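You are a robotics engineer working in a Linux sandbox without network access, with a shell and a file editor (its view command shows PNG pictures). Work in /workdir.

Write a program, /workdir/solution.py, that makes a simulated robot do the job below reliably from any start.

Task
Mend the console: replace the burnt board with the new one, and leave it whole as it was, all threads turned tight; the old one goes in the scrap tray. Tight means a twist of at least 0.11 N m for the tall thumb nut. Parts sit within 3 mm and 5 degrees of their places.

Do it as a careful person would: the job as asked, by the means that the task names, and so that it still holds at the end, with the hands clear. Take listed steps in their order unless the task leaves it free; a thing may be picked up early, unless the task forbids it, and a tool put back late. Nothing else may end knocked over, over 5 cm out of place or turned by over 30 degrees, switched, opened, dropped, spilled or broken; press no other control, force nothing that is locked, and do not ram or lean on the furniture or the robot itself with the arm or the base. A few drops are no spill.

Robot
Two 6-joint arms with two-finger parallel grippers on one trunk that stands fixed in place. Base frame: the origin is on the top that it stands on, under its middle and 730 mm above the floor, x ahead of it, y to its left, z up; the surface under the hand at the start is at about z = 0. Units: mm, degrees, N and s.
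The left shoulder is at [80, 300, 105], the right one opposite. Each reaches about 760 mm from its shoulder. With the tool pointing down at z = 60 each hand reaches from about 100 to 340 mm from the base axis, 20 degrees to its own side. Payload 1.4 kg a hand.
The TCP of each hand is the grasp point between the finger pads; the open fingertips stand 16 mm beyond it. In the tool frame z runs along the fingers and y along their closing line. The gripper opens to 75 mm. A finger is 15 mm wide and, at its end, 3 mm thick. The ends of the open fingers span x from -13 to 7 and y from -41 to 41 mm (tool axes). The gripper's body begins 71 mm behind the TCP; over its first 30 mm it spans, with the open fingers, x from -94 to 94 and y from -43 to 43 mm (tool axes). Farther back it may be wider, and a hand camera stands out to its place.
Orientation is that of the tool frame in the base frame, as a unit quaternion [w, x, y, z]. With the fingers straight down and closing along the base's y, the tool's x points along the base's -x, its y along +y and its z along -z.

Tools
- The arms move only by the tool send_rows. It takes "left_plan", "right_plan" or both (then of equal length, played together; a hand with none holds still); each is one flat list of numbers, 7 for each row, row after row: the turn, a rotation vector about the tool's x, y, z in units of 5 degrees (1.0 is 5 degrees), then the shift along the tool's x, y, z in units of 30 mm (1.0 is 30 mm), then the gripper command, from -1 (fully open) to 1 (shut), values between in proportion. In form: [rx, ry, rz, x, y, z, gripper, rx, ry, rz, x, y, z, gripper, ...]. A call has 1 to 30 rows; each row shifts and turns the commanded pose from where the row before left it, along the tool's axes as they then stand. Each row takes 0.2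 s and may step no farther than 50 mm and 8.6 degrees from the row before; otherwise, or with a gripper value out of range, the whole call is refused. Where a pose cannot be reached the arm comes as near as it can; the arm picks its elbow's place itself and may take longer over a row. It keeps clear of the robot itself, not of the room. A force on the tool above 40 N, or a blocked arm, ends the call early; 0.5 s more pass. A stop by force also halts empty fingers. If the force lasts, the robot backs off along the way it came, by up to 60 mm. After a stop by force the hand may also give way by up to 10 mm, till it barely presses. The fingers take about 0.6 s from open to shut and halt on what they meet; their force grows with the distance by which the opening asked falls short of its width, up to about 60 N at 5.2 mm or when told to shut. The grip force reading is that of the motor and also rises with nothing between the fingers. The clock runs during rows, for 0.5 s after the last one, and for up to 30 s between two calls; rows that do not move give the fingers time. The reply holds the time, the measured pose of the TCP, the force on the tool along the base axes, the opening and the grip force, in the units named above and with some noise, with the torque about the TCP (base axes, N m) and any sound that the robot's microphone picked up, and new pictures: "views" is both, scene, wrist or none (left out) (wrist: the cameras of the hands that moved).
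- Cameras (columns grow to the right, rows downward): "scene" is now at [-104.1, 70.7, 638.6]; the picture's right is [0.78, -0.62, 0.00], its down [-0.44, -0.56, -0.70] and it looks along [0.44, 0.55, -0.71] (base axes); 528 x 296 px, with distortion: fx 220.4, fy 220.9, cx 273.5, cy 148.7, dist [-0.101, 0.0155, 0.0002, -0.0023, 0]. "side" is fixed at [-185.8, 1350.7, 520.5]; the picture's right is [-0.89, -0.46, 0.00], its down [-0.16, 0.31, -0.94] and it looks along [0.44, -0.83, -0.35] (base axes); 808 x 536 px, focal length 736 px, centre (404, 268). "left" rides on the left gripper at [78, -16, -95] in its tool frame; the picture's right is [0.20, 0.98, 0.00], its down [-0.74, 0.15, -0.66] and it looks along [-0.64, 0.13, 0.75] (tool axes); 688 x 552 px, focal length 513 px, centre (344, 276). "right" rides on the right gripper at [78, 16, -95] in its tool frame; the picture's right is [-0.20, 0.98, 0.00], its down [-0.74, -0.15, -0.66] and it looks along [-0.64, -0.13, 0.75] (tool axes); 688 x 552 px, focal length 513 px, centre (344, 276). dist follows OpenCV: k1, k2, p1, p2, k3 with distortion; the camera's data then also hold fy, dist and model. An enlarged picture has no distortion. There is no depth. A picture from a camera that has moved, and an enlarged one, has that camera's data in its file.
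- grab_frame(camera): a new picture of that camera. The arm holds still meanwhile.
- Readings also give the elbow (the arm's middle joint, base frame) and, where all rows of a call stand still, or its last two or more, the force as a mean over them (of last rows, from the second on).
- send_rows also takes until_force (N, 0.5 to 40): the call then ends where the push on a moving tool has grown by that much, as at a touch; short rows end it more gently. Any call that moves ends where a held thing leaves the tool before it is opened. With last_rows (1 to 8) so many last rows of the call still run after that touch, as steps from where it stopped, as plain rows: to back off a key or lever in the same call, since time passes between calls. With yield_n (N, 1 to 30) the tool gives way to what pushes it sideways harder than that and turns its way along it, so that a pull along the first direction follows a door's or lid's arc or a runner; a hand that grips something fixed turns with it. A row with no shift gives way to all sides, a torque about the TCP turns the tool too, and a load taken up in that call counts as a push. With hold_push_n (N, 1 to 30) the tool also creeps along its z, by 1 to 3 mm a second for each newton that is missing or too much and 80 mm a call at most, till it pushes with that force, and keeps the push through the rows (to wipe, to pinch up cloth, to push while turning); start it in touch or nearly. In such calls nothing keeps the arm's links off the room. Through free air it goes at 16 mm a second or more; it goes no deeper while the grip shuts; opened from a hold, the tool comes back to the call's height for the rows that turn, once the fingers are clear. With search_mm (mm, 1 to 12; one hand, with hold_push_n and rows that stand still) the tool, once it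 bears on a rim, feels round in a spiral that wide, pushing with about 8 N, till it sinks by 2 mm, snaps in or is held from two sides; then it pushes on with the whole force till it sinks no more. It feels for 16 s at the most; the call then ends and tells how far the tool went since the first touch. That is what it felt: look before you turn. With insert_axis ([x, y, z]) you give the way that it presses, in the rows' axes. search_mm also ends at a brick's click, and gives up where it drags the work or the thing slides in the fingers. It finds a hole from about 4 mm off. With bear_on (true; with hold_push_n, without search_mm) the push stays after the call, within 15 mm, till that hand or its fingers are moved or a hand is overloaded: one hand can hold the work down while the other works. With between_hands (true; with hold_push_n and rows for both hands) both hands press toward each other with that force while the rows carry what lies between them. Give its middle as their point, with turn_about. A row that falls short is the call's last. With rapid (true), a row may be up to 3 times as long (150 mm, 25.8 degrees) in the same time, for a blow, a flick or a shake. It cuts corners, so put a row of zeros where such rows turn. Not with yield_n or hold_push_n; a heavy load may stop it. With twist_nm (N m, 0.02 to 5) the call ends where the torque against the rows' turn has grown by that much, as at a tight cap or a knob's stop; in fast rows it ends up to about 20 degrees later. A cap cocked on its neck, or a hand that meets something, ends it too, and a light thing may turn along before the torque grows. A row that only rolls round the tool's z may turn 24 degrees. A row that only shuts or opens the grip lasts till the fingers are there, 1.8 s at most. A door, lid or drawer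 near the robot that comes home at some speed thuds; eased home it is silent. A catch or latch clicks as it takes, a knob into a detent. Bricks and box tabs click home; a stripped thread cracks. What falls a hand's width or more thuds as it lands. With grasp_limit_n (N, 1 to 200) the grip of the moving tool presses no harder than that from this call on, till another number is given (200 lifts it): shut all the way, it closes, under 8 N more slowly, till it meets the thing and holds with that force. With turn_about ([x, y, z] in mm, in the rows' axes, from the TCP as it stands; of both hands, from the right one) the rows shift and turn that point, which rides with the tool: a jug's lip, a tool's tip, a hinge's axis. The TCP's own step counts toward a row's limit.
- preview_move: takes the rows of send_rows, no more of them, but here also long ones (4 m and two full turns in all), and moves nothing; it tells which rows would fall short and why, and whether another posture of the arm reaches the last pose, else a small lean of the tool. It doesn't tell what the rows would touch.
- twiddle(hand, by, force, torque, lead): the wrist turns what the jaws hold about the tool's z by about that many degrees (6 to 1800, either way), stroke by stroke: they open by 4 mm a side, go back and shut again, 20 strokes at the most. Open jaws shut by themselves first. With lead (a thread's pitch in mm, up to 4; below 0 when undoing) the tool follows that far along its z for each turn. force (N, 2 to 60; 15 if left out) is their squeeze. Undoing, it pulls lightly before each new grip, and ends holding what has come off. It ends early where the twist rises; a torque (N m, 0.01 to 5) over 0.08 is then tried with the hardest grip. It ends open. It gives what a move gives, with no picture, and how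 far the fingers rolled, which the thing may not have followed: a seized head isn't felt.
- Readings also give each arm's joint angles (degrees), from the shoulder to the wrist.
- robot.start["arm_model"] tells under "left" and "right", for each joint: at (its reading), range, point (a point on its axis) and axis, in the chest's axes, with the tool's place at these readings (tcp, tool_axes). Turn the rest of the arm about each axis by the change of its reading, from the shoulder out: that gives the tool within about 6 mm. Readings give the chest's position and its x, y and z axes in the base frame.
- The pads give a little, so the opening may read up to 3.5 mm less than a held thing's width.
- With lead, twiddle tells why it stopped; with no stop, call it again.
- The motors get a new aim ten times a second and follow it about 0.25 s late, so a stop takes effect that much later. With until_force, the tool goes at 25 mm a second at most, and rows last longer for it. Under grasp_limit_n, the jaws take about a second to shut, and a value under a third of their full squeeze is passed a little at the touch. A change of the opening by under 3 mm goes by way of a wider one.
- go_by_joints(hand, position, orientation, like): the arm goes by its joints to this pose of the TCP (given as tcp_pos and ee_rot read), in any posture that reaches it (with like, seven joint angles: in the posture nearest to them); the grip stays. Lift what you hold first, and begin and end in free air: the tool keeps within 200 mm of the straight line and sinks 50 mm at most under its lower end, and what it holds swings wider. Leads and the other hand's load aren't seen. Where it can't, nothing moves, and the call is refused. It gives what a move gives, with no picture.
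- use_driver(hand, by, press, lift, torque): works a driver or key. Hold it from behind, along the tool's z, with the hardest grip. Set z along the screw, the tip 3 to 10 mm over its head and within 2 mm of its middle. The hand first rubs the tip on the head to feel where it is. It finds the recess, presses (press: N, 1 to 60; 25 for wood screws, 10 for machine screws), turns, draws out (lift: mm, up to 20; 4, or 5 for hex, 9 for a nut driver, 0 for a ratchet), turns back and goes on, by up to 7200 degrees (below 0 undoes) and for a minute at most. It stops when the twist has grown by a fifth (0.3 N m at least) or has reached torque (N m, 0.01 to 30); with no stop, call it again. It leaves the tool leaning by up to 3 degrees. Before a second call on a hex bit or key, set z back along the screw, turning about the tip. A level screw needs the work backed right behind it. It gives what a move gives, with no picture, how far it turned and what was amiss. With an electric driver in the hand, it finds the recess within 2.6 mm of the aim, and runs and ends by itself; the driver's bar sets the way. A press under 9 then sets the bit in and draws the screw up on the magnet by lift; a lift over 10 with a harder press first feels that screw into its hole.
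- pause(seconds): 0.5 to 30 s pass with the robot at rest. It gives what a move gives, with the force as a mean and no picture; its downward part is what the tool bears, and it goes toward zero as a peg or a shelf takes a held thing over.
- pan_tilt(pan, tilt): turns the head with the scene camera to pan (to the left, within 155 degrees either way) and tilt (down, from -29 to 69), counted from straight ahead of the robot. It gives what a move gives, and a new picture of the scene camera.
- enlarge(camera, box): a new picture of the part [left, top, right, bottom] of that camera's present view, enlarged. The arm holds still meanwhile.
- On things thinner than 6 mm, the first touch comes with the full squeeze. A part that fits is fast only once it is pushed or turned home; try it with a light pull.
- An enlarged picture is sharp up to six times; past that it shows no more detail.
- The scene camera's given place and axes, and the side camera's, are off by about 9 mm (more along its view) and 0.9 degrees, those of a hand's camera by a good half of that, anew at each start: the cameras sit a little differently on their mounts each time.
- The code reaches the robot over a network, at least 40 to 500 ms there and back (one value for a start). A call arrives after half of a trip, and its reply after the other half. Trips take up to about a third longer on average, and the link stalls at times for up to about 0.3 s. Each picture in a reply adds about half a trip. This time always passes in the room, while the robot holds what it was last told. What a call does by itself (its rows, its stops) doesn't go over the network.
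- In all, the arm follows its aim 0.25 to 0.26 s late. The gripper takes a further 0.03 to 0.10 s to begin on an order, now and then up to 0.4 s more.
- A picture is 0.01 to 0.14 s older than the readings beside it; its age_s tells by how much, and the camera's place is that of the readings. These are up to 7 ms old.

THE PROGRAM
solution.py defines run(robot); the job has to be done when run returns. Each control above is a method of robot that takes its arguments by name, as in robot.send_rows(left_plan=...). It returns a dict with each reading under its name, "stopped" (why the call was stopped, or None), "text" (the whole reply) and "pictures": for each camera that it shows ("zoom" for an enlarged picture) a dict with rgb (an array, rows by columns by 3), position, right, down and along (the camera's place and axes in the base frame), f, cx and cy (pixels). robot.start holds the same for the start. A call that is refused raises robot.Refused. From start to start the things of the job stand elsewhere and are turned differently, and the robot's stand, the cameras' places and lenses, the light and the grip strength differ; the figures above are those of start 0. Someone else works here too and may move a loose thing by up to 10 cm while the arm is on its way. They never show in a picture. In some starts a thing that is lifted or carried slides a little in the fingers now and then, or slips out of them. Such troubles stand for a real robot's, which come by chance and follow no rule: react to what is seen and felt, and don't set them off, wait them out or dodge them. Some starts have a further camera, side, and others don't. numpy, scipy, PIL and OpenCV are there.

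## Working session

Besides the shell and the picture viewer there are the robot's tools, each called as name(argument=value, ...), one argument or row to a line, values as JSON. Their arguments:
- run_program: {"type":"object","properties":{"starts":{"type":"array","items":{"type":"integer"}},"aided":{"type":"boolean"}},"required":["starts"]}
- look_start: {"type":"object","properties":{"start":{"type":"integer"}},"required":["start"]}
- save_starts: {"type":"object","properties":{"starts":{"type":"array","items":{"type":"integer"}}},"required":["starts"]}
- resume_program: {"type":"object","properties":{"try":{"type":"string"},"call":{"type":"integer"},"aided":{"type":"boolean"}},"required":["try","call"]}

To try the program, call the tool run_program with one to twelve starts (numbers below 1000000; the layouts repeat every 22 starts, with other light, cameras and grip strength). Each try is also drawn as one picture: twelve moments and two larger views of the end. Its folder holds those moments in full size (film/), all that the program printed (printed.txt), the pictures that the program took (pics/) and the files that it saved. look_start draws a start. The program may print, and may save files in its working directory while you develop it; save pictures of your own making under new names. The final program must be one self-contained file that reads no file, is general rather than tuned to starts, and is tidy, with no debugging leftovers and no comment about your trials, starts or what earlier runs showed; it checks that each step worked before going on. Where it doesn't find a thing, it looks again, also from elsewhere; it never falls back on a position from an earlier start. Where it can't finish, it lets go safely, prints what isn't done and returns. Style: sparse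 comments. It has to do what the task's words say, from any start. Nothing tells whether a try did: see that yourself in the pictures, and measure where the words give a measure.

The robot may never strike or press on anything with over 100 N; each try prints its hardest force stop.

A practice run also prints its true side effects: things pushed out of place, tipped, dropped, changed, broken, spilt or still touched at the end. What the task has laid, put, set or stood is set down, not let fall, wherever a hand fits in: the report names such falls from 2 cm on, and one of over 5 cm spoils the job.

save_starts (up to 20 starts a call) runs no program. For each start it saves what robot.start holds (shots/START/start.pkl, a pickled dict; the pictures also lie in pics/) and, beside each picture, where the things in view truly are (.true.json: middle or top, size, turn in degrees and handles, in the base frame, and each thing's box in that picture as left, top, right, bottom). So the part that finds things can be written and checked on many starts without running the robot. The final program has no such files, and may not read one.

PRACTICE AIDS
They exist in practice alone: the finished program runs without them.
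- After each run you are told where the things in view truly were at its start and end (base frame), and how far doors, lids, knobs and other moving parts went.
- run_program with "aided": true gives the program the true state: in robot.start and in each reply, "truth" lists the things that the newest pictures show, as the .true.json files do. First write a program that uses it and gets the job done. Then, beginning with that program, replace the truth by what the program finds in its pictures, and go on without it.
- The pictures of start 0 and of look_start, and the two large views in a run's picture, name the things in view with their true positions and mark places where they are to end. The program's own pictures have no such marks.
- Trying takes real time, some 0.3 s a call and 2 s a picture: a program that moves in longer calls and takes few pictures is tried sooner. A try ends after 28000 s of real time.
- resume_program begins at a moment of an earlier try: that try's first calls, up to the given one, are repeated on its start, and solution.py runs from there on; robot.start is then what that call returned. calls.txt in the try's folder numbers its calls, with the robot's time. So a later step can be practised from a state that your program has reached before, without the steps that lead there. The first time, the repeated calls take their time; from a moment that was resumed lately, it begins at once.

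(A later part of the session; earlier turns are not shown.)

```bash
cd /workdir; cat src/*.py; cat tools/arm0.py
```

```text
import cv2
import numpy as np
from scipy.ndimage import map_coordinates
from scipy.spatial import ConvexHull, cKDTree
from scipy.spatial.transform import Rotation

inv = np.linalg.inv
norm = np.linalg.norm
DOWN = np.diag([-1.0, 1.0, -1.0, 1.0])


def twist(v):
    """Transform from a shift (mm) and a rotation vector (degrees)."""
    T = np.eye(4)
    T[:3, :3] = Rotation.from_rotvec(np.radians(v[3:])).as_matrix()
    T[:3, 3] = v[:3]
    return T


def untwist(T):
    return np.r_[T[:3, 3], np.degrees(Rotation.from_matrix(T[:3, :3]).as_rotvec())]


def at(x=0.0, y=0.0, z=0.0, yaw=0.0):
    return twist(np.array([x, y, z, 0, 0, yaw], float))


def apply(T, points):
    return np.asarray(points, float) @ T[:3, :3].T + T[:3, 3]


def gap_between(A, B):
    """Shift and turn, in base axes, that lead from pose A to pose B."""
    return np.r_[B[:3, 3] - A[:3, 3], untwist(B @ inv(A))[3:]]


def yaw_of(T):
    return np.degrees(np.arctan2(T[1, 0], T[0, 0]))


def tilt_of(T):
    return np.degrees(np.arccos(np.clip(T[2, 2], -1, 1)))


def wrap(angle):
    return (angle + 180) % 360 - 180


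# Shapes and colours

COLOURS = {
    'mat': (62, 88, 116), 'cream': (215, 200, 170), 'red': (150, 45, 40), 'orange': (240, 115, 50),
    'yellow': (215, 165, 30), 'amber': (160, 112, 25), 'green': (35, 100, 48), 'dark': (40, 40, 42),
    'blue': (30, 50, 130), 'navy': (35, 35, 70), 'grey': (110, 105, 100), 'brown': (85, 55, 32),
    'wood': (180, 140, 95),
}
NAMES = list(COLOURS)
TO_FEATURES = np.array([[0.15, 0.15, 0.15], [0.707, 0, -0.707], [-0.408, 0.816, -0.408]], np.float32)


def features(rgb):
    """A damped log brightness and two log colour ratios."""
    return np.log(np.asarray(rgb, np.float32) + 6) @ TO_FEATURES.T


PALETTE = features(list(COLOURS.values()))


class Solid:
    """A convex body between two rings of corners."""

    def __init__(self, low, high, colour, edged=True):
        corners = np.r_[low, high]
        self.planes = np.unique(ConvexHull(corners).equations.round(6), axis=0)
        self.middle = corners.mean(0)
        self.radius = norm(corners - self.middle, axis=1).max()
        self.colour, self.corners = NAMES.index(colour), corners
        self.edges = []
        if edged:
            self.edges = [*zip(high, np.roll(high, 1, 0))]
            if norm(high[0] - low[0]) > 0.5:
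                self.edges += [*zip(low, np.roll(low, 1, 0)), *zip(low, high)]


def ring(x0, x1, y0, y1, z, r=0.0):
    if not r:
        return np.array([[x1, y1, z], [x0, y1, z], [x0, y0, z], [x1, y0, z]], float)
    centres = ring(x0 + r, x1 - r, y0 + r, y1 - r, z)
    angles = np.radians(np.arange(4)[:, None] * 90 + np.linspace(0, 90, 5))
    return (centres[:, None] + r * np.stack([np.cos(angles), np.sin(angles), 0 * angles], 2)).reshape(-1, 3)


def box(x0, x1, y0, y1, z0, z1, colour, r=0.0, edged=True):
    return Solid(ring(x0, x1, y0, y1, z0, r), ring(x0, x1, y0, y1, z1, r), colour, edged)


def disc(x, y, r, z0, z1, colour, edged=True):
    angles = np.radians(np.arange(0, 360, 15))
    rim = np.c_[x + 1.006 * r * np.cos(angles), y + 1.006 * r * np.sin(angles), 0 * angles]
    return Solid(rim + [0, 0, z0], rim + [0, 0, z1], colour, edged)


class Shape:
    def __init__(self, solids, spacing=2.0):
        self.solids = solids
        self.corners = np.concatenate([s.corners for s in solids])
        samples = [np.zeros((0, 7))]
        for index, solid in enumerate(solids):
            for a, b in solid.edges:
                length = norm(b - a)
                if length > 0.05:
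                    n = max(1, round(length / spacing))
                    along = (np.arange(n)[:, None] + 0.5) / n
                    samples.append(np.c_[a + along * (b - a), np.tile([*(b - a) / length, index], (n, 1))])
        samples = np.concatenate(samples)
        self.points, self.tangents, self.owners = samples[:, :3], samples[:, 3:6], samples[:, 6].astype(int)


def cast(rays, placed):
    """First hits of unit rays from the camera on (shape, pose in the camera) pairs."""
    n = len(rays)
    depth, normal = np.full(n, 1e6), np.zeros((n, 3))
    colour, item, owner = np.zeros(n, int), np.full(n, -1), np.full(n, -1)
    for number, (shape, pose) in enumerate(placed):
        eye, ways = inv(pose)[:3, 3], rays @ pose[:3, :3]
        for index, solid in enumerate(shape.solids):
            offset = solid.middle - eye
            near = np.flatnonzero((ways @ offset) ** 2 > offset @ offset - solid.radius ** 2)
            slope = ways[near] @ solid.planes[:, :3].T + 1e-12
            reach = -(solid.planes[:, :3] @ eye + solid.planes[:, 3]) / slope
            entries = np.where(slope < 0, reach, -1e9)
            entry = entries.max(1)
            hit = (entry < np.where(slope > 0, reach, 1e9).min(1)) & (entry > 0) & (entry < depth[near])
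            near = near[hit]
            depth[near], colour[near], item[near], owner[near] = entry[hit], solid.colour, number, index
            normal[near] = solid.planes[entries[hit].argmax(1), :3] @ pose[:3, :3].T
    return depth, normal, colour, item, owner


# Seeing

class View:
    """One picture with the camera's pose in the base frame."""

    def __init__(self, picture, pose=None):
        self.rgb, self.f = picture['rgb'], picture['f']
        self.centre = np.array([picture['cx'], picture['cy']]) - 0.5
        self.size = np.array(self.rgb.shape[1::-1])
        self.pose = camera_pose(picture) if pose is None else pose
        self.features = features(cv2.GaussianBlur(self.rgb.astype(np.float32), (0, 0), 0.9))
        self.hidden = np.zeros(self.rgb.shape[:2], bool)

    def project(self, points):
        return points[..., :2] / np.maximum(points[..., 2:], 1) * self.f + self.centre

    def rays(self, pixels):
        rays = np.c_[(pixels - self.centre) / self.f, np.ones(len(pixels))]
        return rays / norm(rays, axis=1)[:, None]

    def ground(self, pixels, z, pose=None):
        pose = self.pose if pose is None else pose
        ways = self.rays(pixels) @ pose[:3, :3].T
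        return pose[:3, 3] + ways * ((z - pose[2, 3]) / np.minimum(ways[:, 2], -0.05))[:, None]

    def shows(self, pixels, margin=3):
        inside = ((pixels >= margin) & (pixels < self.size - 1 - margin)).all(-1)
        x, y = np.clip(pixels, 0, self.size - 1).astype(int).T
        return inside & ~self.hidden[y.T, x.T]


def camera_pose(picture):
    T = np.eye(4)
    T[:3, :3] = Rotation.from_matrix(np.c_[picture['right'], picture['down'], picture['along']]).as_matrix()
    T[:3, 3] = picture['position']
    return T


def visible_edges(view, shape, pose, others=()):
    """The shape's edge points that the view should show, each with the colour step across it."""
    points = apply(pose, shape.points)
    pixels = view.project(points)
    ahead = view.project(points + 0.1 * shape.tangents @ pose[:3, :3].T) - pixels
    keep = np.flatnonzero(view.shows(pixels) & (norm(ahead, axis=1) > 1e-4))
    across = (ahead[keep] / norm(ahead[keep], axis=1)[:, None])[:, ::-1] * [1, -1]
    sides = np.r_[pixels[keep] + 1.5 * across, pixels[keep] - 1.5 * across]
    depth, normal, colour, item, owner = (
        a.reshape(2, len(keep), *a.shape[1:]) for a in cast(view.rays(sides), [(shape, pose), *others]))
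    beyond = depth - norm(points[keep], axis=1)
    own = ((item == 0) & (owner == shape.owners[keep]) & (abs(beyond) < 3)).any(0) & (beyond > -3).all(0)
    up = np.where(item < 0, 1, normal @ view.pose[2, :3])
    shaded = PALETTE[colour] + np.log(0.6 + 0.4 * np.clip(up, 0, 1))[..., None] * [0.45, 0, 0]
    crease = (colour[0] == colour[1]) & ((normal[0] * normal[1]).sum(1) < 0.7) & (colour[0] != NAMES.index('dark'))
    good = own & ((colour[0] != colour[1]) | crease)
    step = np.where(crease[:, None], 0, shaded[0] - shaded[1])
    return keep[good], across[good], step[good]


def find_edges(view, pixels, across, step, reach):
    """The three strongest fitting edges along each normal: offsets (px) and strengths."""
    offsets = np.arange(-reach - 2, reach + 3)
    line = (pixels[:, None] + offsets[:, None] * across[:, None]).astype(np.float32)
    profile = cv2.remap(view.features, line[..., 0], line[..., 1], cv2.INTER_LINEAR, borderMode=cv2.BORDER_REPLICATE)
    slope = profile[:, 2:] - profile[:, :-2]
    size = norm(step, axis=1)[:, None]
    score = np.where(size > 0, np.einsum('nsc,nc->ns', slope, step) / np.maximum(size, 0.3) ** 2, abs(slope[..., 0]) / 0.25)
    left, mid, right = score[:, :-2], score[:, 1:-1], score[:, 2:]
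    peaks = np.where((mid > left) & (mid >= right) & (mid > 0.07) & view.shows(line[:, 2:-2], 1), mid, 0)
    best = np.argsort(-peaks, 1)[:, :3]
    fine = offsets[2:-2] + (left - right) / np.minimum(2 * (left - 2 * mid + right), -1e-6)
    return np.take_along_axis(fine, best, 1), np.minimum(np.take_along_axis(peaks, best, 1), 0.35) / 0.35


def pixel_jacobian(view, pose, points):
    """Pixels per mm and degree of a small motion in the points' own frame."""
    x, y, z = apply(pose, points).T
    lens = view.f / z[:, None, None] * np.array([[z ** 0, 0 * z, -x / z], [0 * z, z ** 0, -y / z]]).transpose(2, 0, 1)
    shift = lens @ pose[:3, :3]
    return np.concatenate([shift, np.radians(np.cross(points[:, None], shift))], 2)


class Fit:
    def __init__(self, pose, information, share, count):
        self.pose, self.information, self.share, self.count = pose, information, share, count


def fit_edges(view, shape, pose, spread, others=(), reaches=(12, 6, 3)):
    """Refines the shape's pose in the camera; spread says how far it may be off, along its own axes."""
    start, stiffness = pose, np.diag(1 / np.square(spread, dtype=float))
    for reach in reaches:
        index, across, step = visible_edges(view, shape, pose, others)
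        if len(index) < 12:
            return Fit(start, stiffness * 0, 0.0, 0)
        points = shape.points[index]
        origin = view.project(apply(pose, points))
        offsets, strengths = find_edges(view, origin, across, step, reach)
        for scale in np.geomspace(0.6 * reach, max(0.8, 0.2 * reach), 6):
            misses = offsets - ((view.project(apply(pose, points)) - origin) * across).sum(1)[:, None]
            weights = strengths / (1 + (misses / scale) ** 2) ** 2
            pick = np.arange(len(index)), weights.argmax(1)
            miss, weight = misses[pick], weights[pick] * 0.3 / scale
            J = np.einsum('nk,nkj->nj', across, pixel_jacobian(view, pose, points))
            information = J.T * weight @ J
            pull = J.T * weight @ miss - stiffness @ untwist(inv(start) @ pose)
            pose = pose @ twist(np.linalg.solve(information + stiffness, pull))
    matched = (abs(miss) < 1.3) & (strengths[pick] > 0)
    return Fit(pose, information, matched.mean(), int(matched.sum()))
JOINTS = [0, 1, 3, 4, 5, 6]
FRICTION = np.array([0.35, 1.15, -0.9, 0.75, 0.7, -0.55])
class Arm:
    def __init__(self, robot, hand):
        self.robot, self.hand = robot, hand
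        model = robot.start['arm_model'][hand]
        chest = np.array(robot.start['chest position'])
        self.zero = np.array(model['at'])[JOINTS]
        self.limits = np.array(model['range'])[JOINTS].T + [[1.0], [-1.0]]
        self.points = np.array(model['point'])[JOINTS] + chest
        axes = np.array(model['axis'])[JOINTS]
        self.axes = axes / norm(axes, axis=1)[:, None]
        self.tool = np.eye(4)
        self.tool[:3, :3] = Rotation.from_matrix(np.array(model['tool_axes']).T).as_matrix()
        self.tool[:3, 3] = model['tcp'] + chest
        self.opening = 75.0; self.log=[]
        self.note(robot.start)
        self.aim = self.q.copy()
    def fk(self, q, jacobian=False):
        T, axes, points = np.eye(4), [], []
        turns = Rotation.from_rotvec(self.axes * np.radians(q - self.zero)[:, None]).as_matrix()
        for point, axis, turn in zip(self.points, self.axes, turns):
            axes.append(T[:3, :3] @ axis)
            points.append(apply(T, point))
            step = np.eye(4)
            step[:3, :3], step[:3, 3] = turn, point - turn @ point
            T = T @ step
        T = T @ self.tool
        if jacobian:
            return T, np.c_[np.radians(np.cross(axes, T[:3, 3] - np.array(points))), axes].T
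        return T
    def ik(self, T, seed):
        q, weight = np.clip(seed, *self.limits), np.array([1, 1, 1, .3, .3, .3])
        for _ in range(40):
            now, J = self.fk(q, True)
            J, error = J * weight[:, None], gap_between(now, T) * weight
            free = np.ones(6, bool)
            for _ in range(2):
                step = np.linalg.solve((J * free).T @ (J * free) + 1e-3 * np.eye(6), (J * free).T @ error)
                free &= ~(((q <= self.limits[0]) & (step < 0)) | ((q >= self.limits[1]) & (step > 0)))
            q = np.clip(q + step * min(1, 15 / max(abs(step).max(), 1e-9)), *self.limits)
            if abs(step).max() < 0.003: break
        return q
    def posture(self, T):
        d = T[:2, 3] - self.points[0, :2]
        bearing = np.degrees(np.arctan2(d[1], d[0]))
        roll = wrap(yaw_of(T @ DOWN) - bearing)
        return self.ik(T, np.array([bearing * self.axes[0, 2], 15, 95, 65, 90, roll * np.sign(self.axes[5, 2])]))
    def note(self, reply):
        self.reply = reply
        w, x, y, z = reply[self.hand + '_ee_rot']
        T = np.eye(4)
        T[:3, :3], T[:3, 3] = Rotation.from_quat([x, y, z, w]).as_matrix(), reply[self.hand + '_tcp_pos']
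        q = np.array(reply[self.hand + '_joint angles'])[JOINTS]
        now, J = self.fk(q, True)
        self.q = q + np.linalg.solve(J.T @ J + 0.3 * np.eye(6), J.T @ gap_between(now, T))
        self.T=T
        self.gap = reply[self.hand + '_finger_gap']
        return reply
    def play(self, path, views='none', **options):
        path = list(path)
        while path:
            rows = []
            for q in path[:30]:
                step = untwist(inv(self.fk(self.aim)) @ self.fk(q))
                rows += [*step[3:] / 5, *step[:3] / 30, 1 - self.opening / 37.5]
                self.aim = q
            path = path[30:]
            r=self.note(self.robot.send_rows(**{self.hand + '_plan': [float(v) for v in rows]}, views='none' if path else views, **options))
            self.log.append(dict({k:v for k,v in r.items() if k!='truth'},aim=self.aim.copy(),q=self.q.copy(),hand=self.hand))
            odd=[(k,v) for k,v in r.items() if not(k.startswith(('left_','right_','chest','head','left joints','right joints')) or k in('t','text','stopped','truth','pictures'))]
            print(r['t'],self.T[:3,3],untwist(self.T@DOWN)[3:],'lag',self.q-self.aim,'F',r[self.hand+'_ft_force'],'gap',self.gap,odd)
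    def line(self, q1, step=35, turn=7.5):
        q0 = self.aim
        A, B = self.fk(q0), self.fk(q1)
        swing = max(norm(gap_between(A, B)[3:]), abs(q1[5] - q0[5] + (q1[0] - q0[0]) * self.axes[0, 2] * np.sign(self.axes[5, 2])))
        n = int(np.ceil(max(1, norm(B[:3, 3] - A[:3, 3]) / step, swing / turn)))
        path = []
        for s in np.arange(1, n + 1) / n:
            q = q0 + s * (q1 - q0)
            T = self.fk(q)
            T[2, 3] = A[2, 3] + s * (B[2, 3] - A[2, 3])
            if norm(B[:2, 3] - A[:2, 3]) < 80: T[:2, 3] = A[:2, 3] + s * (B[:2, 3] - A[:2, 3])
            path.append(self.ik(T, q))
        return path
    def go(self, T, settle=False, step=35, still=1, **options):
        q = self.posture(T)
        path = self.line(q, step)
        if settle:
            for k, size in enumerate(np.linspace(1.8, 0.7, 16)):
                path.append(np.clip(q + (-1) ** (k // 2) * size * FRICTION, self.limits[0]-.8,self.limits[1]+.8))
        self.play(path + [q]*still, **options)
    def grip(self, opening, still=1, **options):
        self.opening = opening
        self.play([self.aim]*still, **options)
import pickle
np.set_printoptions(precision=1,suppress=True,linewidth=200)
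def tool(x,y,z,yaw=0): return at(x,y,z,yaw)@DOWN
```

```bash
cd /workdir; cat tools/dev.py tools/pics.py tools/vias.py tools/truth.py tools/sheet.py; cat solution.py
```

```text
import sys,os,pickle,glob,json
sys.path.insert(0,'/workdir/tools')
for f in sorted(glob.glob('/workdir/src/*.py')): exec(compile(open(f).read(),f,'exec'))
from pics import load,rect
np.set_printoptions(precision=2,suppress=True,linewidth=200)
def overlay(view,shape,pose,others=(),g=.7,im=None,s=1):
    if im is None: im=cv2.resize((255*(view.rgb/255.)**g).astype(np.uint8),None,fx=s,fy=s,interpolation=cv2.INTER_CUBIC)
    idx,ac,st=visible_edges(view,shape,pose,others)
    if len(idx):
      px=view.project(apply(pose,shape.points[idx])); o,w=find_edges(view,px,ac,st,3); ok=((abs(o)<1.3)&(w>0)).any(1)
      for p,k in zip(px,ok): cv2.circle(im,tuple(np.round(((p+.5)*s-.5)*8).astype(int).tolist()),8,(0,255,0) if k else (255,0,255),-1,cv2.LINE_AA,3)
    return im
def grid(ims,cols,out='/workdir/view/a.png',w=None):
    if w: ims=[cv2.resize(i,(w,int(i.shape[0]*w/i.shape[1])),interpolation=cv2.INTER_AREA) for i in ims]
    h=max(i.shape[0] for i in ims); w=max(i.shape[1] for i in ims); W=np.zeros((h*((len(ims)+cols-1)//cols),w*cols,3),np.uint8)
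    for k,i in enumerate(ims): W[h*(k//cols):h*(k//cols)+i.shape[0],w*(k%cols):w*(k%cols)+i.shape[1]]=i
    cv2.imwrite(out,W[:,:,::-1])
def fit_params(build,par,free,views,poses,spread,others=None,reaches=(6,4,3,2),psig=3.,extra=None):
    """Joint edge fit of shape parameters and poses. build(par,i)->solids"""
    par=dict(par); p0=dict(par); poses=list(poses); P0=list(poses); n=len(views); m=len(free)
    for reach in reaches:
        H=np.zeros((m+6*n,m+6*n)); g=np.zeros(m+6*n); tot=[]
        for i,v in enumerate(views):
            if i==0 or extra:
                S=Shape(build(par,i)); cor=[s.corners for s in S.solids]; dS=[]
                for k in free:
                    so=build(dict(par,**{k:par[k]+.01}),i); D=[]
                    for a,b in zip(S.solids,so):
                        for (a0,a1),(b0,b1) in zip(a.edges,b.edges):
                            L=norm(a1-a0)
                            if L>.05:
                                q=max(1,round(L/2.)); t=(np.arange(q)[:,None]+.5)/q; D.append(((b0-a0)*(1-t)+(b1-a1)*t)/.01)
                    dS.append(np.concatenate(D))
                dS=np.stack(dS,2)
            idx,ac,st=visible_edges(v,S,poses[i],others(i,poses[i]) if others else ())
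            if len(idx)<5: tot.append(0); H[m+6*i:m+6*i+6,m+6*i:m+6*i+6]+=np.eye(6); continue
            pts=S.points[idx]; o,w=find_edges(v,v.project(apply(poses[i],pts)),ac,st,reach)
            W=w/(1+(o/(.5*reach))**2)**2; pk=np.arange(len(idx)),W.argmax(1); o=o[pk]; W=W[pk]; tot.append(((abs(o)<1)&(W>0)).mean())
            J=np.einsum('nk,nkj->nj',ac,pixel_jacobian(v,poses[i],pts)); Jp=np.einsum('nj,njk->nk',J[:,:3],dS[idx])
            A=np.c_[Jp,J]; ii=np.r_[:m,m+6*i:m+6*i+6]
            H[np.ix_(ii,ii)]+=A.T*W@A; g[ii]+=A.T*W@o
            k=1/np.square(spread,dtype=float); H[ii[m:],ii[m:]]+=k; g[ii[m:]]-=k*untwist(inv(P0[i])@poses[i])
        H[range(m),range(m)]+=1/psig**2; g[:m]-=np.array([par[k]-p0[k] for k in free])/psig**2
        x=np.linalg.solve(H,g)
        for j,k in enumerate(free): par[k]+=x[j]
        poses=[P@twist(x[m+6*i:m+6*i+6]) for i,P in enumerate(poses)]
    sd=np.sqrt(np.diag(inv(H)))
    print(', '.join(f'{k}={par[k]:.2f}({sd[j]:.2f})' for j,k in enumerate(free))); print('share',np.array(tot))
    return par,poses
def logs(run):
    """picture file -> log entry (matched by content)"""
    L=pickle.load(open(f'/workdir/runs/{run}/log.pkl','rb')); out={}
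    for f in sorted(glob.glob(f'/workdir/runs/{run}/pics/*_left.png')+glob.glob(f'/workdir/runs/{run}/pics/*_right.png')):
        p=load(f); c=f.split('_')[-1][:-4]
        for l in L:
            if c in l.get('pictures',{}) and np.array_equal(l['pictures'][c]['rgb'][:20],p['rgb'][:20]): out[os.path.basename(f)[:-4]]=l
    return out
import json,cv2,numpy as np
def load(f):
    j=json.load(open(f[:-4]+'.json')); j={k:(np.array(v) if isinstance(v,list) else v) for k,v in j.items()}
    j['rgb']=cv2.imread(f)[:,:,::-1].copy(); return j
def camT(p):
    T=np.eye(4); T[:3,:3]=np.array([p['right'],p['down'],p['along']]).T; T[:3,3]=p['position']; return T
def K(p): return np.array([[p['f'],0,p['cx']],[0,p['f'],p['cy']],[0,0,1]])
def planar(x,y,z,a):
    T=np.eye(4); c,s=np.cos(np.radians(a)),np.sin(np.radians(a)); T[:2,:2]=[[c,-s],[s,c]]; T[:3,3]=x,y,z; return T
def rect(p,M,z,x0,y0,x1,y1,s):
    # M: object->camera
    A=np.array([[1/s,0,x0],[0,-1/s,y1],[0,0,z],[0,0,1]])
    H=K(p)@M[:3]@A
    return cv2.warpPerspective(p['rgb'],H,(int((x1-x0)*s),int((y1-y0)*s)),flags=cv2.WARP_INVERSE_MAP|cv2.INTER_CUBIC)
import cv2,numpy as np
from scipy.spatial import cKDTree
from scipy.optimize import least_squares
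from scipy.spatial.transform import Rotation as Rot
from pics import *
def dots(rgb):
    L=np.log(rgb.astype(np.float32)+12)
    g=cv2.GaussianBlur(L[...,0],(0,0),1.8)
    xx,yy,xy=[cv2.Sobel(g,-1,*o,ksize=3)/4 for o in((2,0),(0,2),(1,1))]
    a=-(xx+yy)/2-np.hypot((xx-yy)/2,xy)
    b=-(xx+yy)
    med=np.log(cv2.medianBlur(rgb,15).astype(np.float32)+12)
    green=(med[...,1]-med[...,0]>.05)&(med[...,1]-med[...,2]>.1)
    s=cv2.GaussianBlur(L,(0,0),1.)-med
    ok=(b==cv2.dilate(b,np.ones((5,5))))&(a>.012)&green&(s[...,0]-s[...,2]>.05)
    ok[:4]=ok[-4:]=False; ok[:,:4]=ok[:,-4:]=False
    y,x=np.nonzero(ok); a=b
    dx=(a[y,x-1]-a[y,x+1])/(2*(a[y,x-1]-2*a[y,x]+a[y,x+1])); dy=(a[y-1,x]-a[y+1,x])/(2*(a[y-1,x]-2*a[y,x]+a[y+1,x]))
    return np.c_[x+dx,y+dy]+.5
def proj(p,M,X):
    Y=X@M[:3,:3].T+M[:3,3]; return Y[:,:2]/Y[:,2:]*p['f']+[p['cx'],p['cy']]
def back(p,M,u,z):
    C=np.linalg.inv(M); d=np.c_[(u-[p['cx'],p['cy']])/p['f'],np.ones(len(u))]@C[:3,:3].T
    return C[:3,3]+d*((z-C[2,3])/d[:,2])[:,None]
def ex(v):
    T=np.eye(4); T[:3,:3]=Rot.from_rotvec(np.radians(v[3:])).as_matrix(); T[:3,3]=v[:3]; return T
def match(p,M,u,V,z,tol=(3,2,1.2,.8,.6),rng=18):
    P=back(p,M,u,z)[:,:2]; best=(0,)
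    c=P.mean(0)
    for a in np.arange(-6,7,1.5):
        R=planar(0,0,0,a)[:2,:2]; Q=(P-c)@R.T+c
        D=(V[None,:,:2]-Q[:,None]).reshape(-1,2); D=D[np.abs(D).max(1)<rng]
        if len(D)<4: continue
        n=cKDTree(D).query_ball_point(D,1.6,return_length=True); i=n.argmax()
        if n[i]>best[0]: best=(n[i],a,D[i])
    G=planar(*(c+best[2]),0,best[1])@planar(*-c,0,0); M=M@np.linalg.inv(G); M0=M
    tree=cKDTree(V[:,:2])
    for t in tol:
        d,j=tree.query(back(p,M,u,z)[:,:2]); k=d<t
        r=least_squares(lambda v:np.r_[(proj(p,M0@ex(v),V[j[k]])-u[k]).ravel(),v[2]/8,v[3:5]/3],np.zeros(6),loss='soft_l1'); M=M0@ex(r.x)
    d,j=tree.query(back(p,M,u,z)[:,:2]); k=d<tol[-1]
    return M,k,j,np.sqrt(np.mean(np.sum((proj(p,M,V[j[k]])-u[k])**2,1)))
import json,glob,pickle
def truth(s):
    T={}
    for f in glob.glob(f'/workdir/shots/{s}/pics/*.true.json'):
        for t in json.load(open(f))['things']:
            if 'centre' in t and t['centre'][2]>-5: T[t['name']]=t
    return T
def start(s): return pickle.load(open(f'/workdir/shots/{s}/start.pkl','rb'))
import sys
from PIL import Image, ImageDraw
def sheet(files,out,cols=2,w=688):
    ims=[Image.open(f).convert('RGB') for f in files]
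    ims=[i.resize((w,int(i.height*w/i.width)),Image.LANCZOS) for i in ims]
    h=max(i.height for i in ims); rows=(len(ims)+cols-1)//cols
    W=Image.new('RGB',(w*cols,h*rows))
    for k,(i,f) in enumerate(zip(ims,files)):
        ImageDraw.Draw(i).text((4,4),'/'.join(f.split('/')[-3:]).replace('/pics',''),fill=(255,255,0))
        W.paste(i,(w*(k%cols),h*(k//cols)))
    W.save(out)
if __name__=='__main__':
    sheet(sys.argv[4:],sys.argv[1],int(sys.argv[2]),int(sys.argv[3]))
import cv2
import numpy as np
from scipy.ndimage import map_coordinates
from scipy.spatial import ConvexHull, cKDTree
from scipy.spatial.transform import Rotation

inv = np.linalg.inv
norm = np.linalg.norm
DOWN = np.diag([-1.0, 1.0, -1.0, 1.0])


def twist(v):
    """Transform from a shift (mm) and a rotation vector (degrees)."""
    T = np.eye(4)
    T[:3, :3] = Rotation.from_rotvec(np.radians(v[3:])).as_matrix()
    T[:3, 3] = v[:3]
    return T


def untwist(T):
    return np.r_[T[:3, 3], np.degrees(Rotation.from_matrix(T[:3, :3]).as_rotvec())]


def at(x=0.0, y=0.0, z=0.0, yaw=0.0):
    return twist(np.array([x, y, z, 0, 0, yaw], float))


def apply(T, points):
    return np.asarray(points, float) @ T[:3, :3].T + T[:3, 3]


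def gap_between(A, B):
    """Shift and turn, in base axes, that lead from pose A to pose B."""
    return np.r_[B[:3, 3] - A[:3, 3], untwist(B @ inv(A))[3:]]


def yaw_of(T):
    return np.degrees(np.arctan2(T[1, 0], T[0, 0]))


def tilt_of(T):
    return np.degrees(np.arccos(np.clip(T[2, 2], -1, 1)))


def wrap(angle):
    return (angle + 180) % 360 - 180
JOINTS = [0, 1, 3, 4, 5, 6]
FRICTION = np.array([0.35, 1.15, -0.9, 0.75, 0.7, -0.55])
class Arm:
    def __init__(self, robot, hand):
        self.robot, self.hand = robot, hand
        model = robot.start['arm_model'][hand]
        chest = np.array(robot.start['chest position'])
        self.zero = np.array(model['at'])[JOINTS]
        self.limits = np.array(model['range'])[JOINTS].T + [[1.0], [-1.0]]
        self.points = np.array(model['point'])[JOINTS] + chest
        axes = np.array(model['axis'])[JOINTS]
        self.axes = axes / norm(axes, axis=1)[:, None]
        self.tool = np.eye(4)
        self.tool[:3, :3] = Rotation.from_matrix(np.array(model['tool_axes']).T).as_matrix()
        self.tool[:3, 3] = model['tcp'] + chest
        self.opening = 75.0; self.log=[]
        self.note(robot.start)
        self.aim = self.q.copy()
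    def fk(self, q, jacobian=False):
        T, axes, points = np.eye(4), [], []
        turns = Rotation.from_rotvec(self.axes * np.radians(q - self.zero)[:, None]).as_matrix()
        for point, axis, turn in zip(self.points, self.axes, turns):
            axes.append(T[:3, :3] @ axis)
            points.append(apply(T, point))
            step = np.eye(4)
            step[:3, :3], step[:3, 3] = turn, point - turn @ point
            T = T @ step
        T = T @ self.tool
        if jacobian:
            return T, np.c_[np.radians(np.cross(axes, T[:3, 3] - np.array(points))), axes].T
        return T
    def ik(self, T, seed):
        q, weight = np.clip(seed, *self.limits), np.array([1, 1, 1, .3, .3, .3])
        for _ in range(40):
            now, J = self.fk(q, True)
            J, error = J * weight[:, None], gap_between(now, T) * weight
            free = np.ones(6, bool)
            for _ in range(2):
                step = np.linalg.solve((J * free).T @ (J * free) + 1e-3 * np.eye(6), (J * free).T @ error)
                free &= ~(((q <= self.limits[0]) & (step < 0)) | ((q >= self.limits[1]) & (step > 0)))
            q = np.clip(q + step * min(1, 15 / max(abs(step).max(), 1e-9)), *self.limits)
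            if abs(step).max() < 0.003: break
        return q
    def posture(self, T):
        d = T[:2, 3] - self.points[0, :2]
        bearing = np.degrees(np.arctan2(d[1], d[0]))
        roll = wrap(yaw_of(T @ DOWN) - bearing)
        return self.ik(T, np.array([bearing * self.axes[0, 2], 15, 95, 65, 90, roll * np.sign(self.axes[5, 2])]))
    def note(self, reply):
        self.reply = reply
        w, x, y, z = reply[self.hand + '_ee_rot']
        T = np.eye(4)
        T[:3, :3], T[:3, 3] = Rotation.from_quat([x, y, z, w]).as_matrix(), reply[self.hand + '_tcp_pos']
        q = np.array(reply[self.hand + '_joint angles'])[JOINTS]
        now, J = self.fk(q, True)
        self.q = q + np.linalg.solve(J.T @ J + 0.3 * np.eye(6), J.T @ gap_between(now, T))
        self.T=T
        self.gap = reply[self.hand + '_finger_gap']
        return reply
    def play(self, path, views='none', **options):
        path = list(path)
        while path:
            rows = []
            for q in path[:30]:
                step = untwist(inv(self.fk(self.aim)) @ self.fk(q))
                rows += [*step[3:] / 5, *step[:3] / 30, 1 - self.opening / 37.5]
                self.aim = q
            path = path[30:]
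            r=self.note(self.robot.send_rows(**{self.hand + '_plan': [float(v) for v in rows]}, views='none' if path else views, **options))
            self.log.append(dict({k:v for k,v in r.items() if k!='truth'},aim=self.aim.copy(),q=self.q.copy(),hand=self.hand))
            odd=[(k,v) for k,v in r.items() if not(k.startswith(('left_','right_','chest','head','left joints','right joints')) or k in('t','text','stopped','truth','pictures'))]
            print(r['t'],self.T[:3,3],untwist(self.T@DOWN)[3:],'lag',self.q-self.aim,'F',r[self.hand+'_ft_force'],'gap',self.gap,odd)
    def line(self, q1, step=35, turn=7.5):
        q0 = self.aim
        A, B = self.fk(q0), self.fk(q1)
        swing = max(norm(gap_between(A, B)[3:]), abs(q1[5] - q0[5] + (q1[0] - q0[0]) * self.axes[0, 2] * np.sign(self.axes[5, 2])))
        n = int(np.ceil(max(1, norm(B[:3, 3] - A[:3, 3]) / step, swing / turn)))
        path = []
        for s in np.arange(1, n + 1) / n:
            q = q0 + s * (q1 - q0)
            T = self.fk(q)
            T[2, 3] = A[2, 3] + s * (B[2, 3] - A[2, 3])
            if norm(B[:2, 3] - A[:2, 3]) < 80: T[:2, 3] = A[:2, 3] + s * (B[:2, 3] - A[:2, 3])
            path.append(self.ik(T, q))
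        return path
    def go(self, T, settle=False, step=35, still=1, **options):
        q = self.posture(T)
        path = self.line(q, step)
        if settle:
            for k, size in enumerate(np.linspace(1.8, 0.7, 16)):
                path.append(np.clip(q + (-1) ** (k // 2) * size * FRICTION, self.limits[0]-.8,self.limits[1]+.8))
        self.play(path + [q]*still, **options)
    def grip(self, opening, still=1, **options):
        self.opening = opening
        self.play([self.aim]*still, **options)
import pickle
np.set_printoptions(precision=1,suppress=True,linewidth=200)
def tool(x,y,z,yaw=0): return at(x,y,z,yaw)@DOWN
def run(robot):
    a=Arm(robot,'left'); b=Arm(robot,'right')
    tr={t['name']:t for t in robot.start['truth'] if 'centre' in t and t['centre'][2]>-5}
    O=at(*tr['console base']['centre'][:2],0,tr['console base']['yaw'])
    N=at(*tr['new board']['centre'][:2],0,tr['new board']['yaw'])
    Y=at(*tr['scrap tray']['centre'][:2],0,tr['scrap tray']['yaw'])
    a.go(tool(397,294,140))
    for x,y,z,yaw in [(0,24,140,90),(0,0,160,60),(30,24,140,180),(-30,24,125,180),(-60,0,120,140),(60,0,120,40),(-20,24,125,5),(30,10,130,5)]:
        a.go(O@tool(x,y,z,yaw),still=3,views='wrist')
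    a.go(tool(250,30,120,-55))
    for x,y,z,yaw in [(0,0,90,-55),(10,-10,60,-55),(0,0,50,0),(0,0,50,40),(0,0,50,-110),(0,0,50,-160)]:
        a.go(tool(N[0,3]+x,N[1,3]+y,z,yaw),still=3,views='wrist')
    a.go(tool(250,30,120,-55)); a.go(tool(230,440,120,40),still=3,views='wrist'); a.go(tool(260,450,90,100),still=3,views='wrist')
    a.go(tool(330,480,60,60),still=3)
    for g in [75,60,45,30,15,0]: a.grip(g,still=3,views='wrist')
    b.go(tool(330,-280,150,20)); b.go(tool(270,20,130,70)); b.go(tool(270,30,70,70),still=3)
    for g in [75,60,45,30,15,0]: b.grip(g,still=3,views='wrist')
    b.go(tool(270,20,130,70)); b.go(tool(250,-300,140,0))
    robot.pan_tilt(pan=25,tilt=52); robot.enlarge(camera='scene',box=[130,50,400,202])
    a.opening=50; a.go(tool(330,480,135,60))
    a.go(O@tool(0,24,135,180)); a.go(O@tool(0,24,86,180),settle=True,step=15,views='wrist')
    a.grip(0,still=5,views='wrist',grasp_limit_n=40)
    a.go(O@tool(0,24,155,180),step=8,views='wrist'); a.go(tool(350,560,140,90)); a.go(tool(350,560,68,90),step=10,still=3,views='wrist'); a.grip(55,views='wrist'); a.go(tool(350,560,135,90),views='wrist')
    a.go(O@tool(0,24,135,180)); a.go(O@tool(0,24,73,180),settle=True,step=15,views='wrist')
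    a.grip(0,still=5,views='wrist',grasp_limit_n=200)
    a.go(O@tool(0,24,135,180),step=8,views='wrist'); a.go(O@tool(0,-66,135,180),views='wrist');a.go(tool(60,60,135,0)); a.go(tool(60,60,36,0),step=10,still=3,views='wrist'); a.grip(75,views='wrist'); a.go(tool(60,60,135,0),views='wrist')
    a.go(O@tool(0,0,135,90))
    for x,y,z,yaw in [(0,10,150,90),(0,30,100,90),(40,0,110,180),(-30,0,100,180),(-60,-20,80,140),(60,0,90,40),(-20,0,100,5),(40,10,90,5),(-18,-28,70,20),(-18,-28,70,90),(-18,-28,70,170)]:
        a.go(O@tool(x,y,z,yaw),settle=True,views='wrist')
    robot.enlarge(camera='scene',box=[130,50,400,202])
    pickle.dump(a.log+b.log,open('log.pkl','wb'))
```

```bash
cd /workdir; python3 tools/sheet.py view/a.png 4 480 runs/011_start4/pics/0{02,05,08,15,18,22,25,29,33,35,58,61,68,72,79,87}_left.png; ls runs/011_start4/pics/*.png | wc -l; ls runs/011_start4
```

```text
59
calls.txt
film
film.png
log.pkl
pics
printed.txt
solution.pyTraceback (most recent call last):
  File "/workdir/tools/sheet.py", line 13, in <module>
    sheet(sys.argv[4:],sys.argv[1],int(sys.argv[2]),int(sys.argv[3]))
    ~~~~~^^^^^^^^^^^^^^^^^^^^^^^^^^^^^^^^^^^^^^^^^^^^^^^^^^^^^^^^^^^^
  File "/workdir/tools/sheet.py", line 4, in sheet
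    ims=[Image.open(f).convert('RGB') for f in files]
         ~~~~~~~~~~^^^
    fp = builtins.open(filename, "rb")
FileNotFoundError: [Errno 2] No such file or directory: 'runs/011_start4/pics/018_left.png'
```

View /workdir/view/a.png

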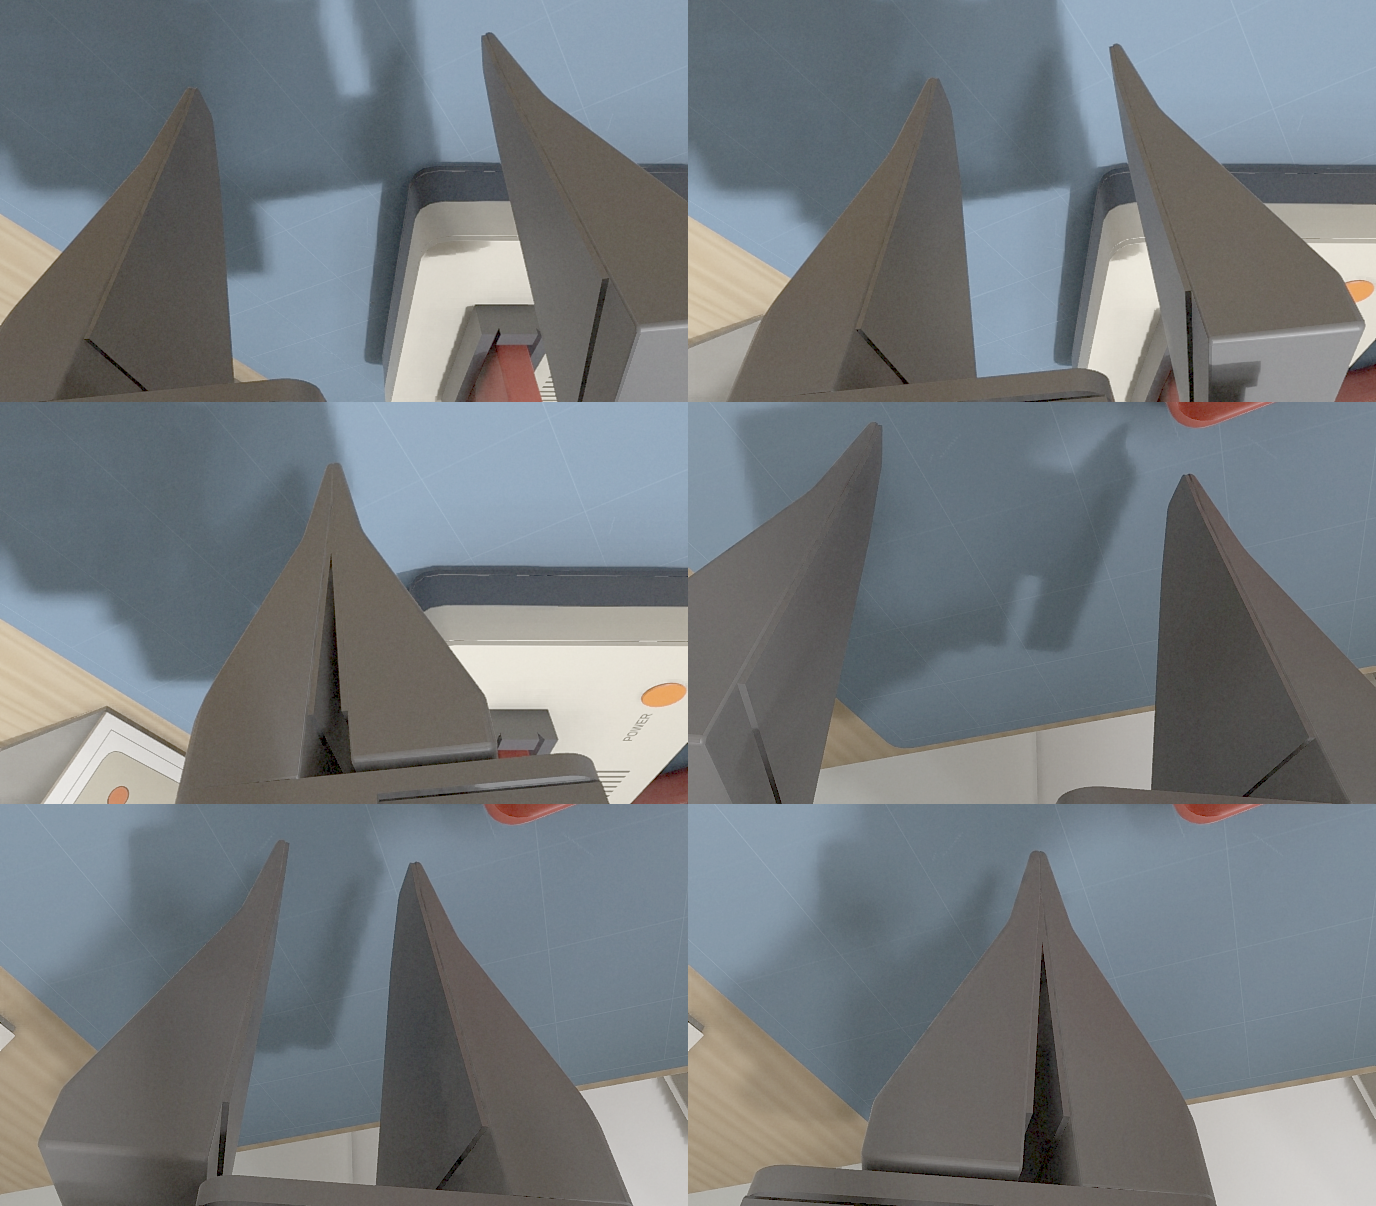

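```bash
cd /workdir; ls runs/011_start4/pics/*.png | xargs -n1 basename | tr '\n' ' '; python3 tools/sheet.py view/a.png 4 480 $(ls runs/011_start4/pics/*_left.png | awk 'NR%3==2' | head -16)
```

```text
000_left.png 000_right.png 000_scene.png 000_side.png 002_left.png 003_left.png 005_left.png 006_left.png 008_left.png 009_left.png 011_left.png 012_left.png 015_left.png 016_left.png 017_left.png 019_left.png 020_left.png 022_left.png 025_left.png 026_left.png 029_left.png 030_left.png 031_left.png 033_left.png 034_left.png 035_left.png 040_right.png 042_right.png 043_right.png 044_right.png 045_right.png 047_right.png 051_scene.png 052_zoom.png 055_left.png 057_left.png 058_left.png 061_left.png 063_left.png 064_left.png 067_left.png 068_left.png 070_left.png 071_left.png 074_left.png 075_left.png 076_left.png 079_left.png 080_left.png 082_left.png 083_left.png 085_left.png 088_left.png 089_left.png 090_left.png 092_left.png 093_left.png 095_left.png 096_zoom.png 
```

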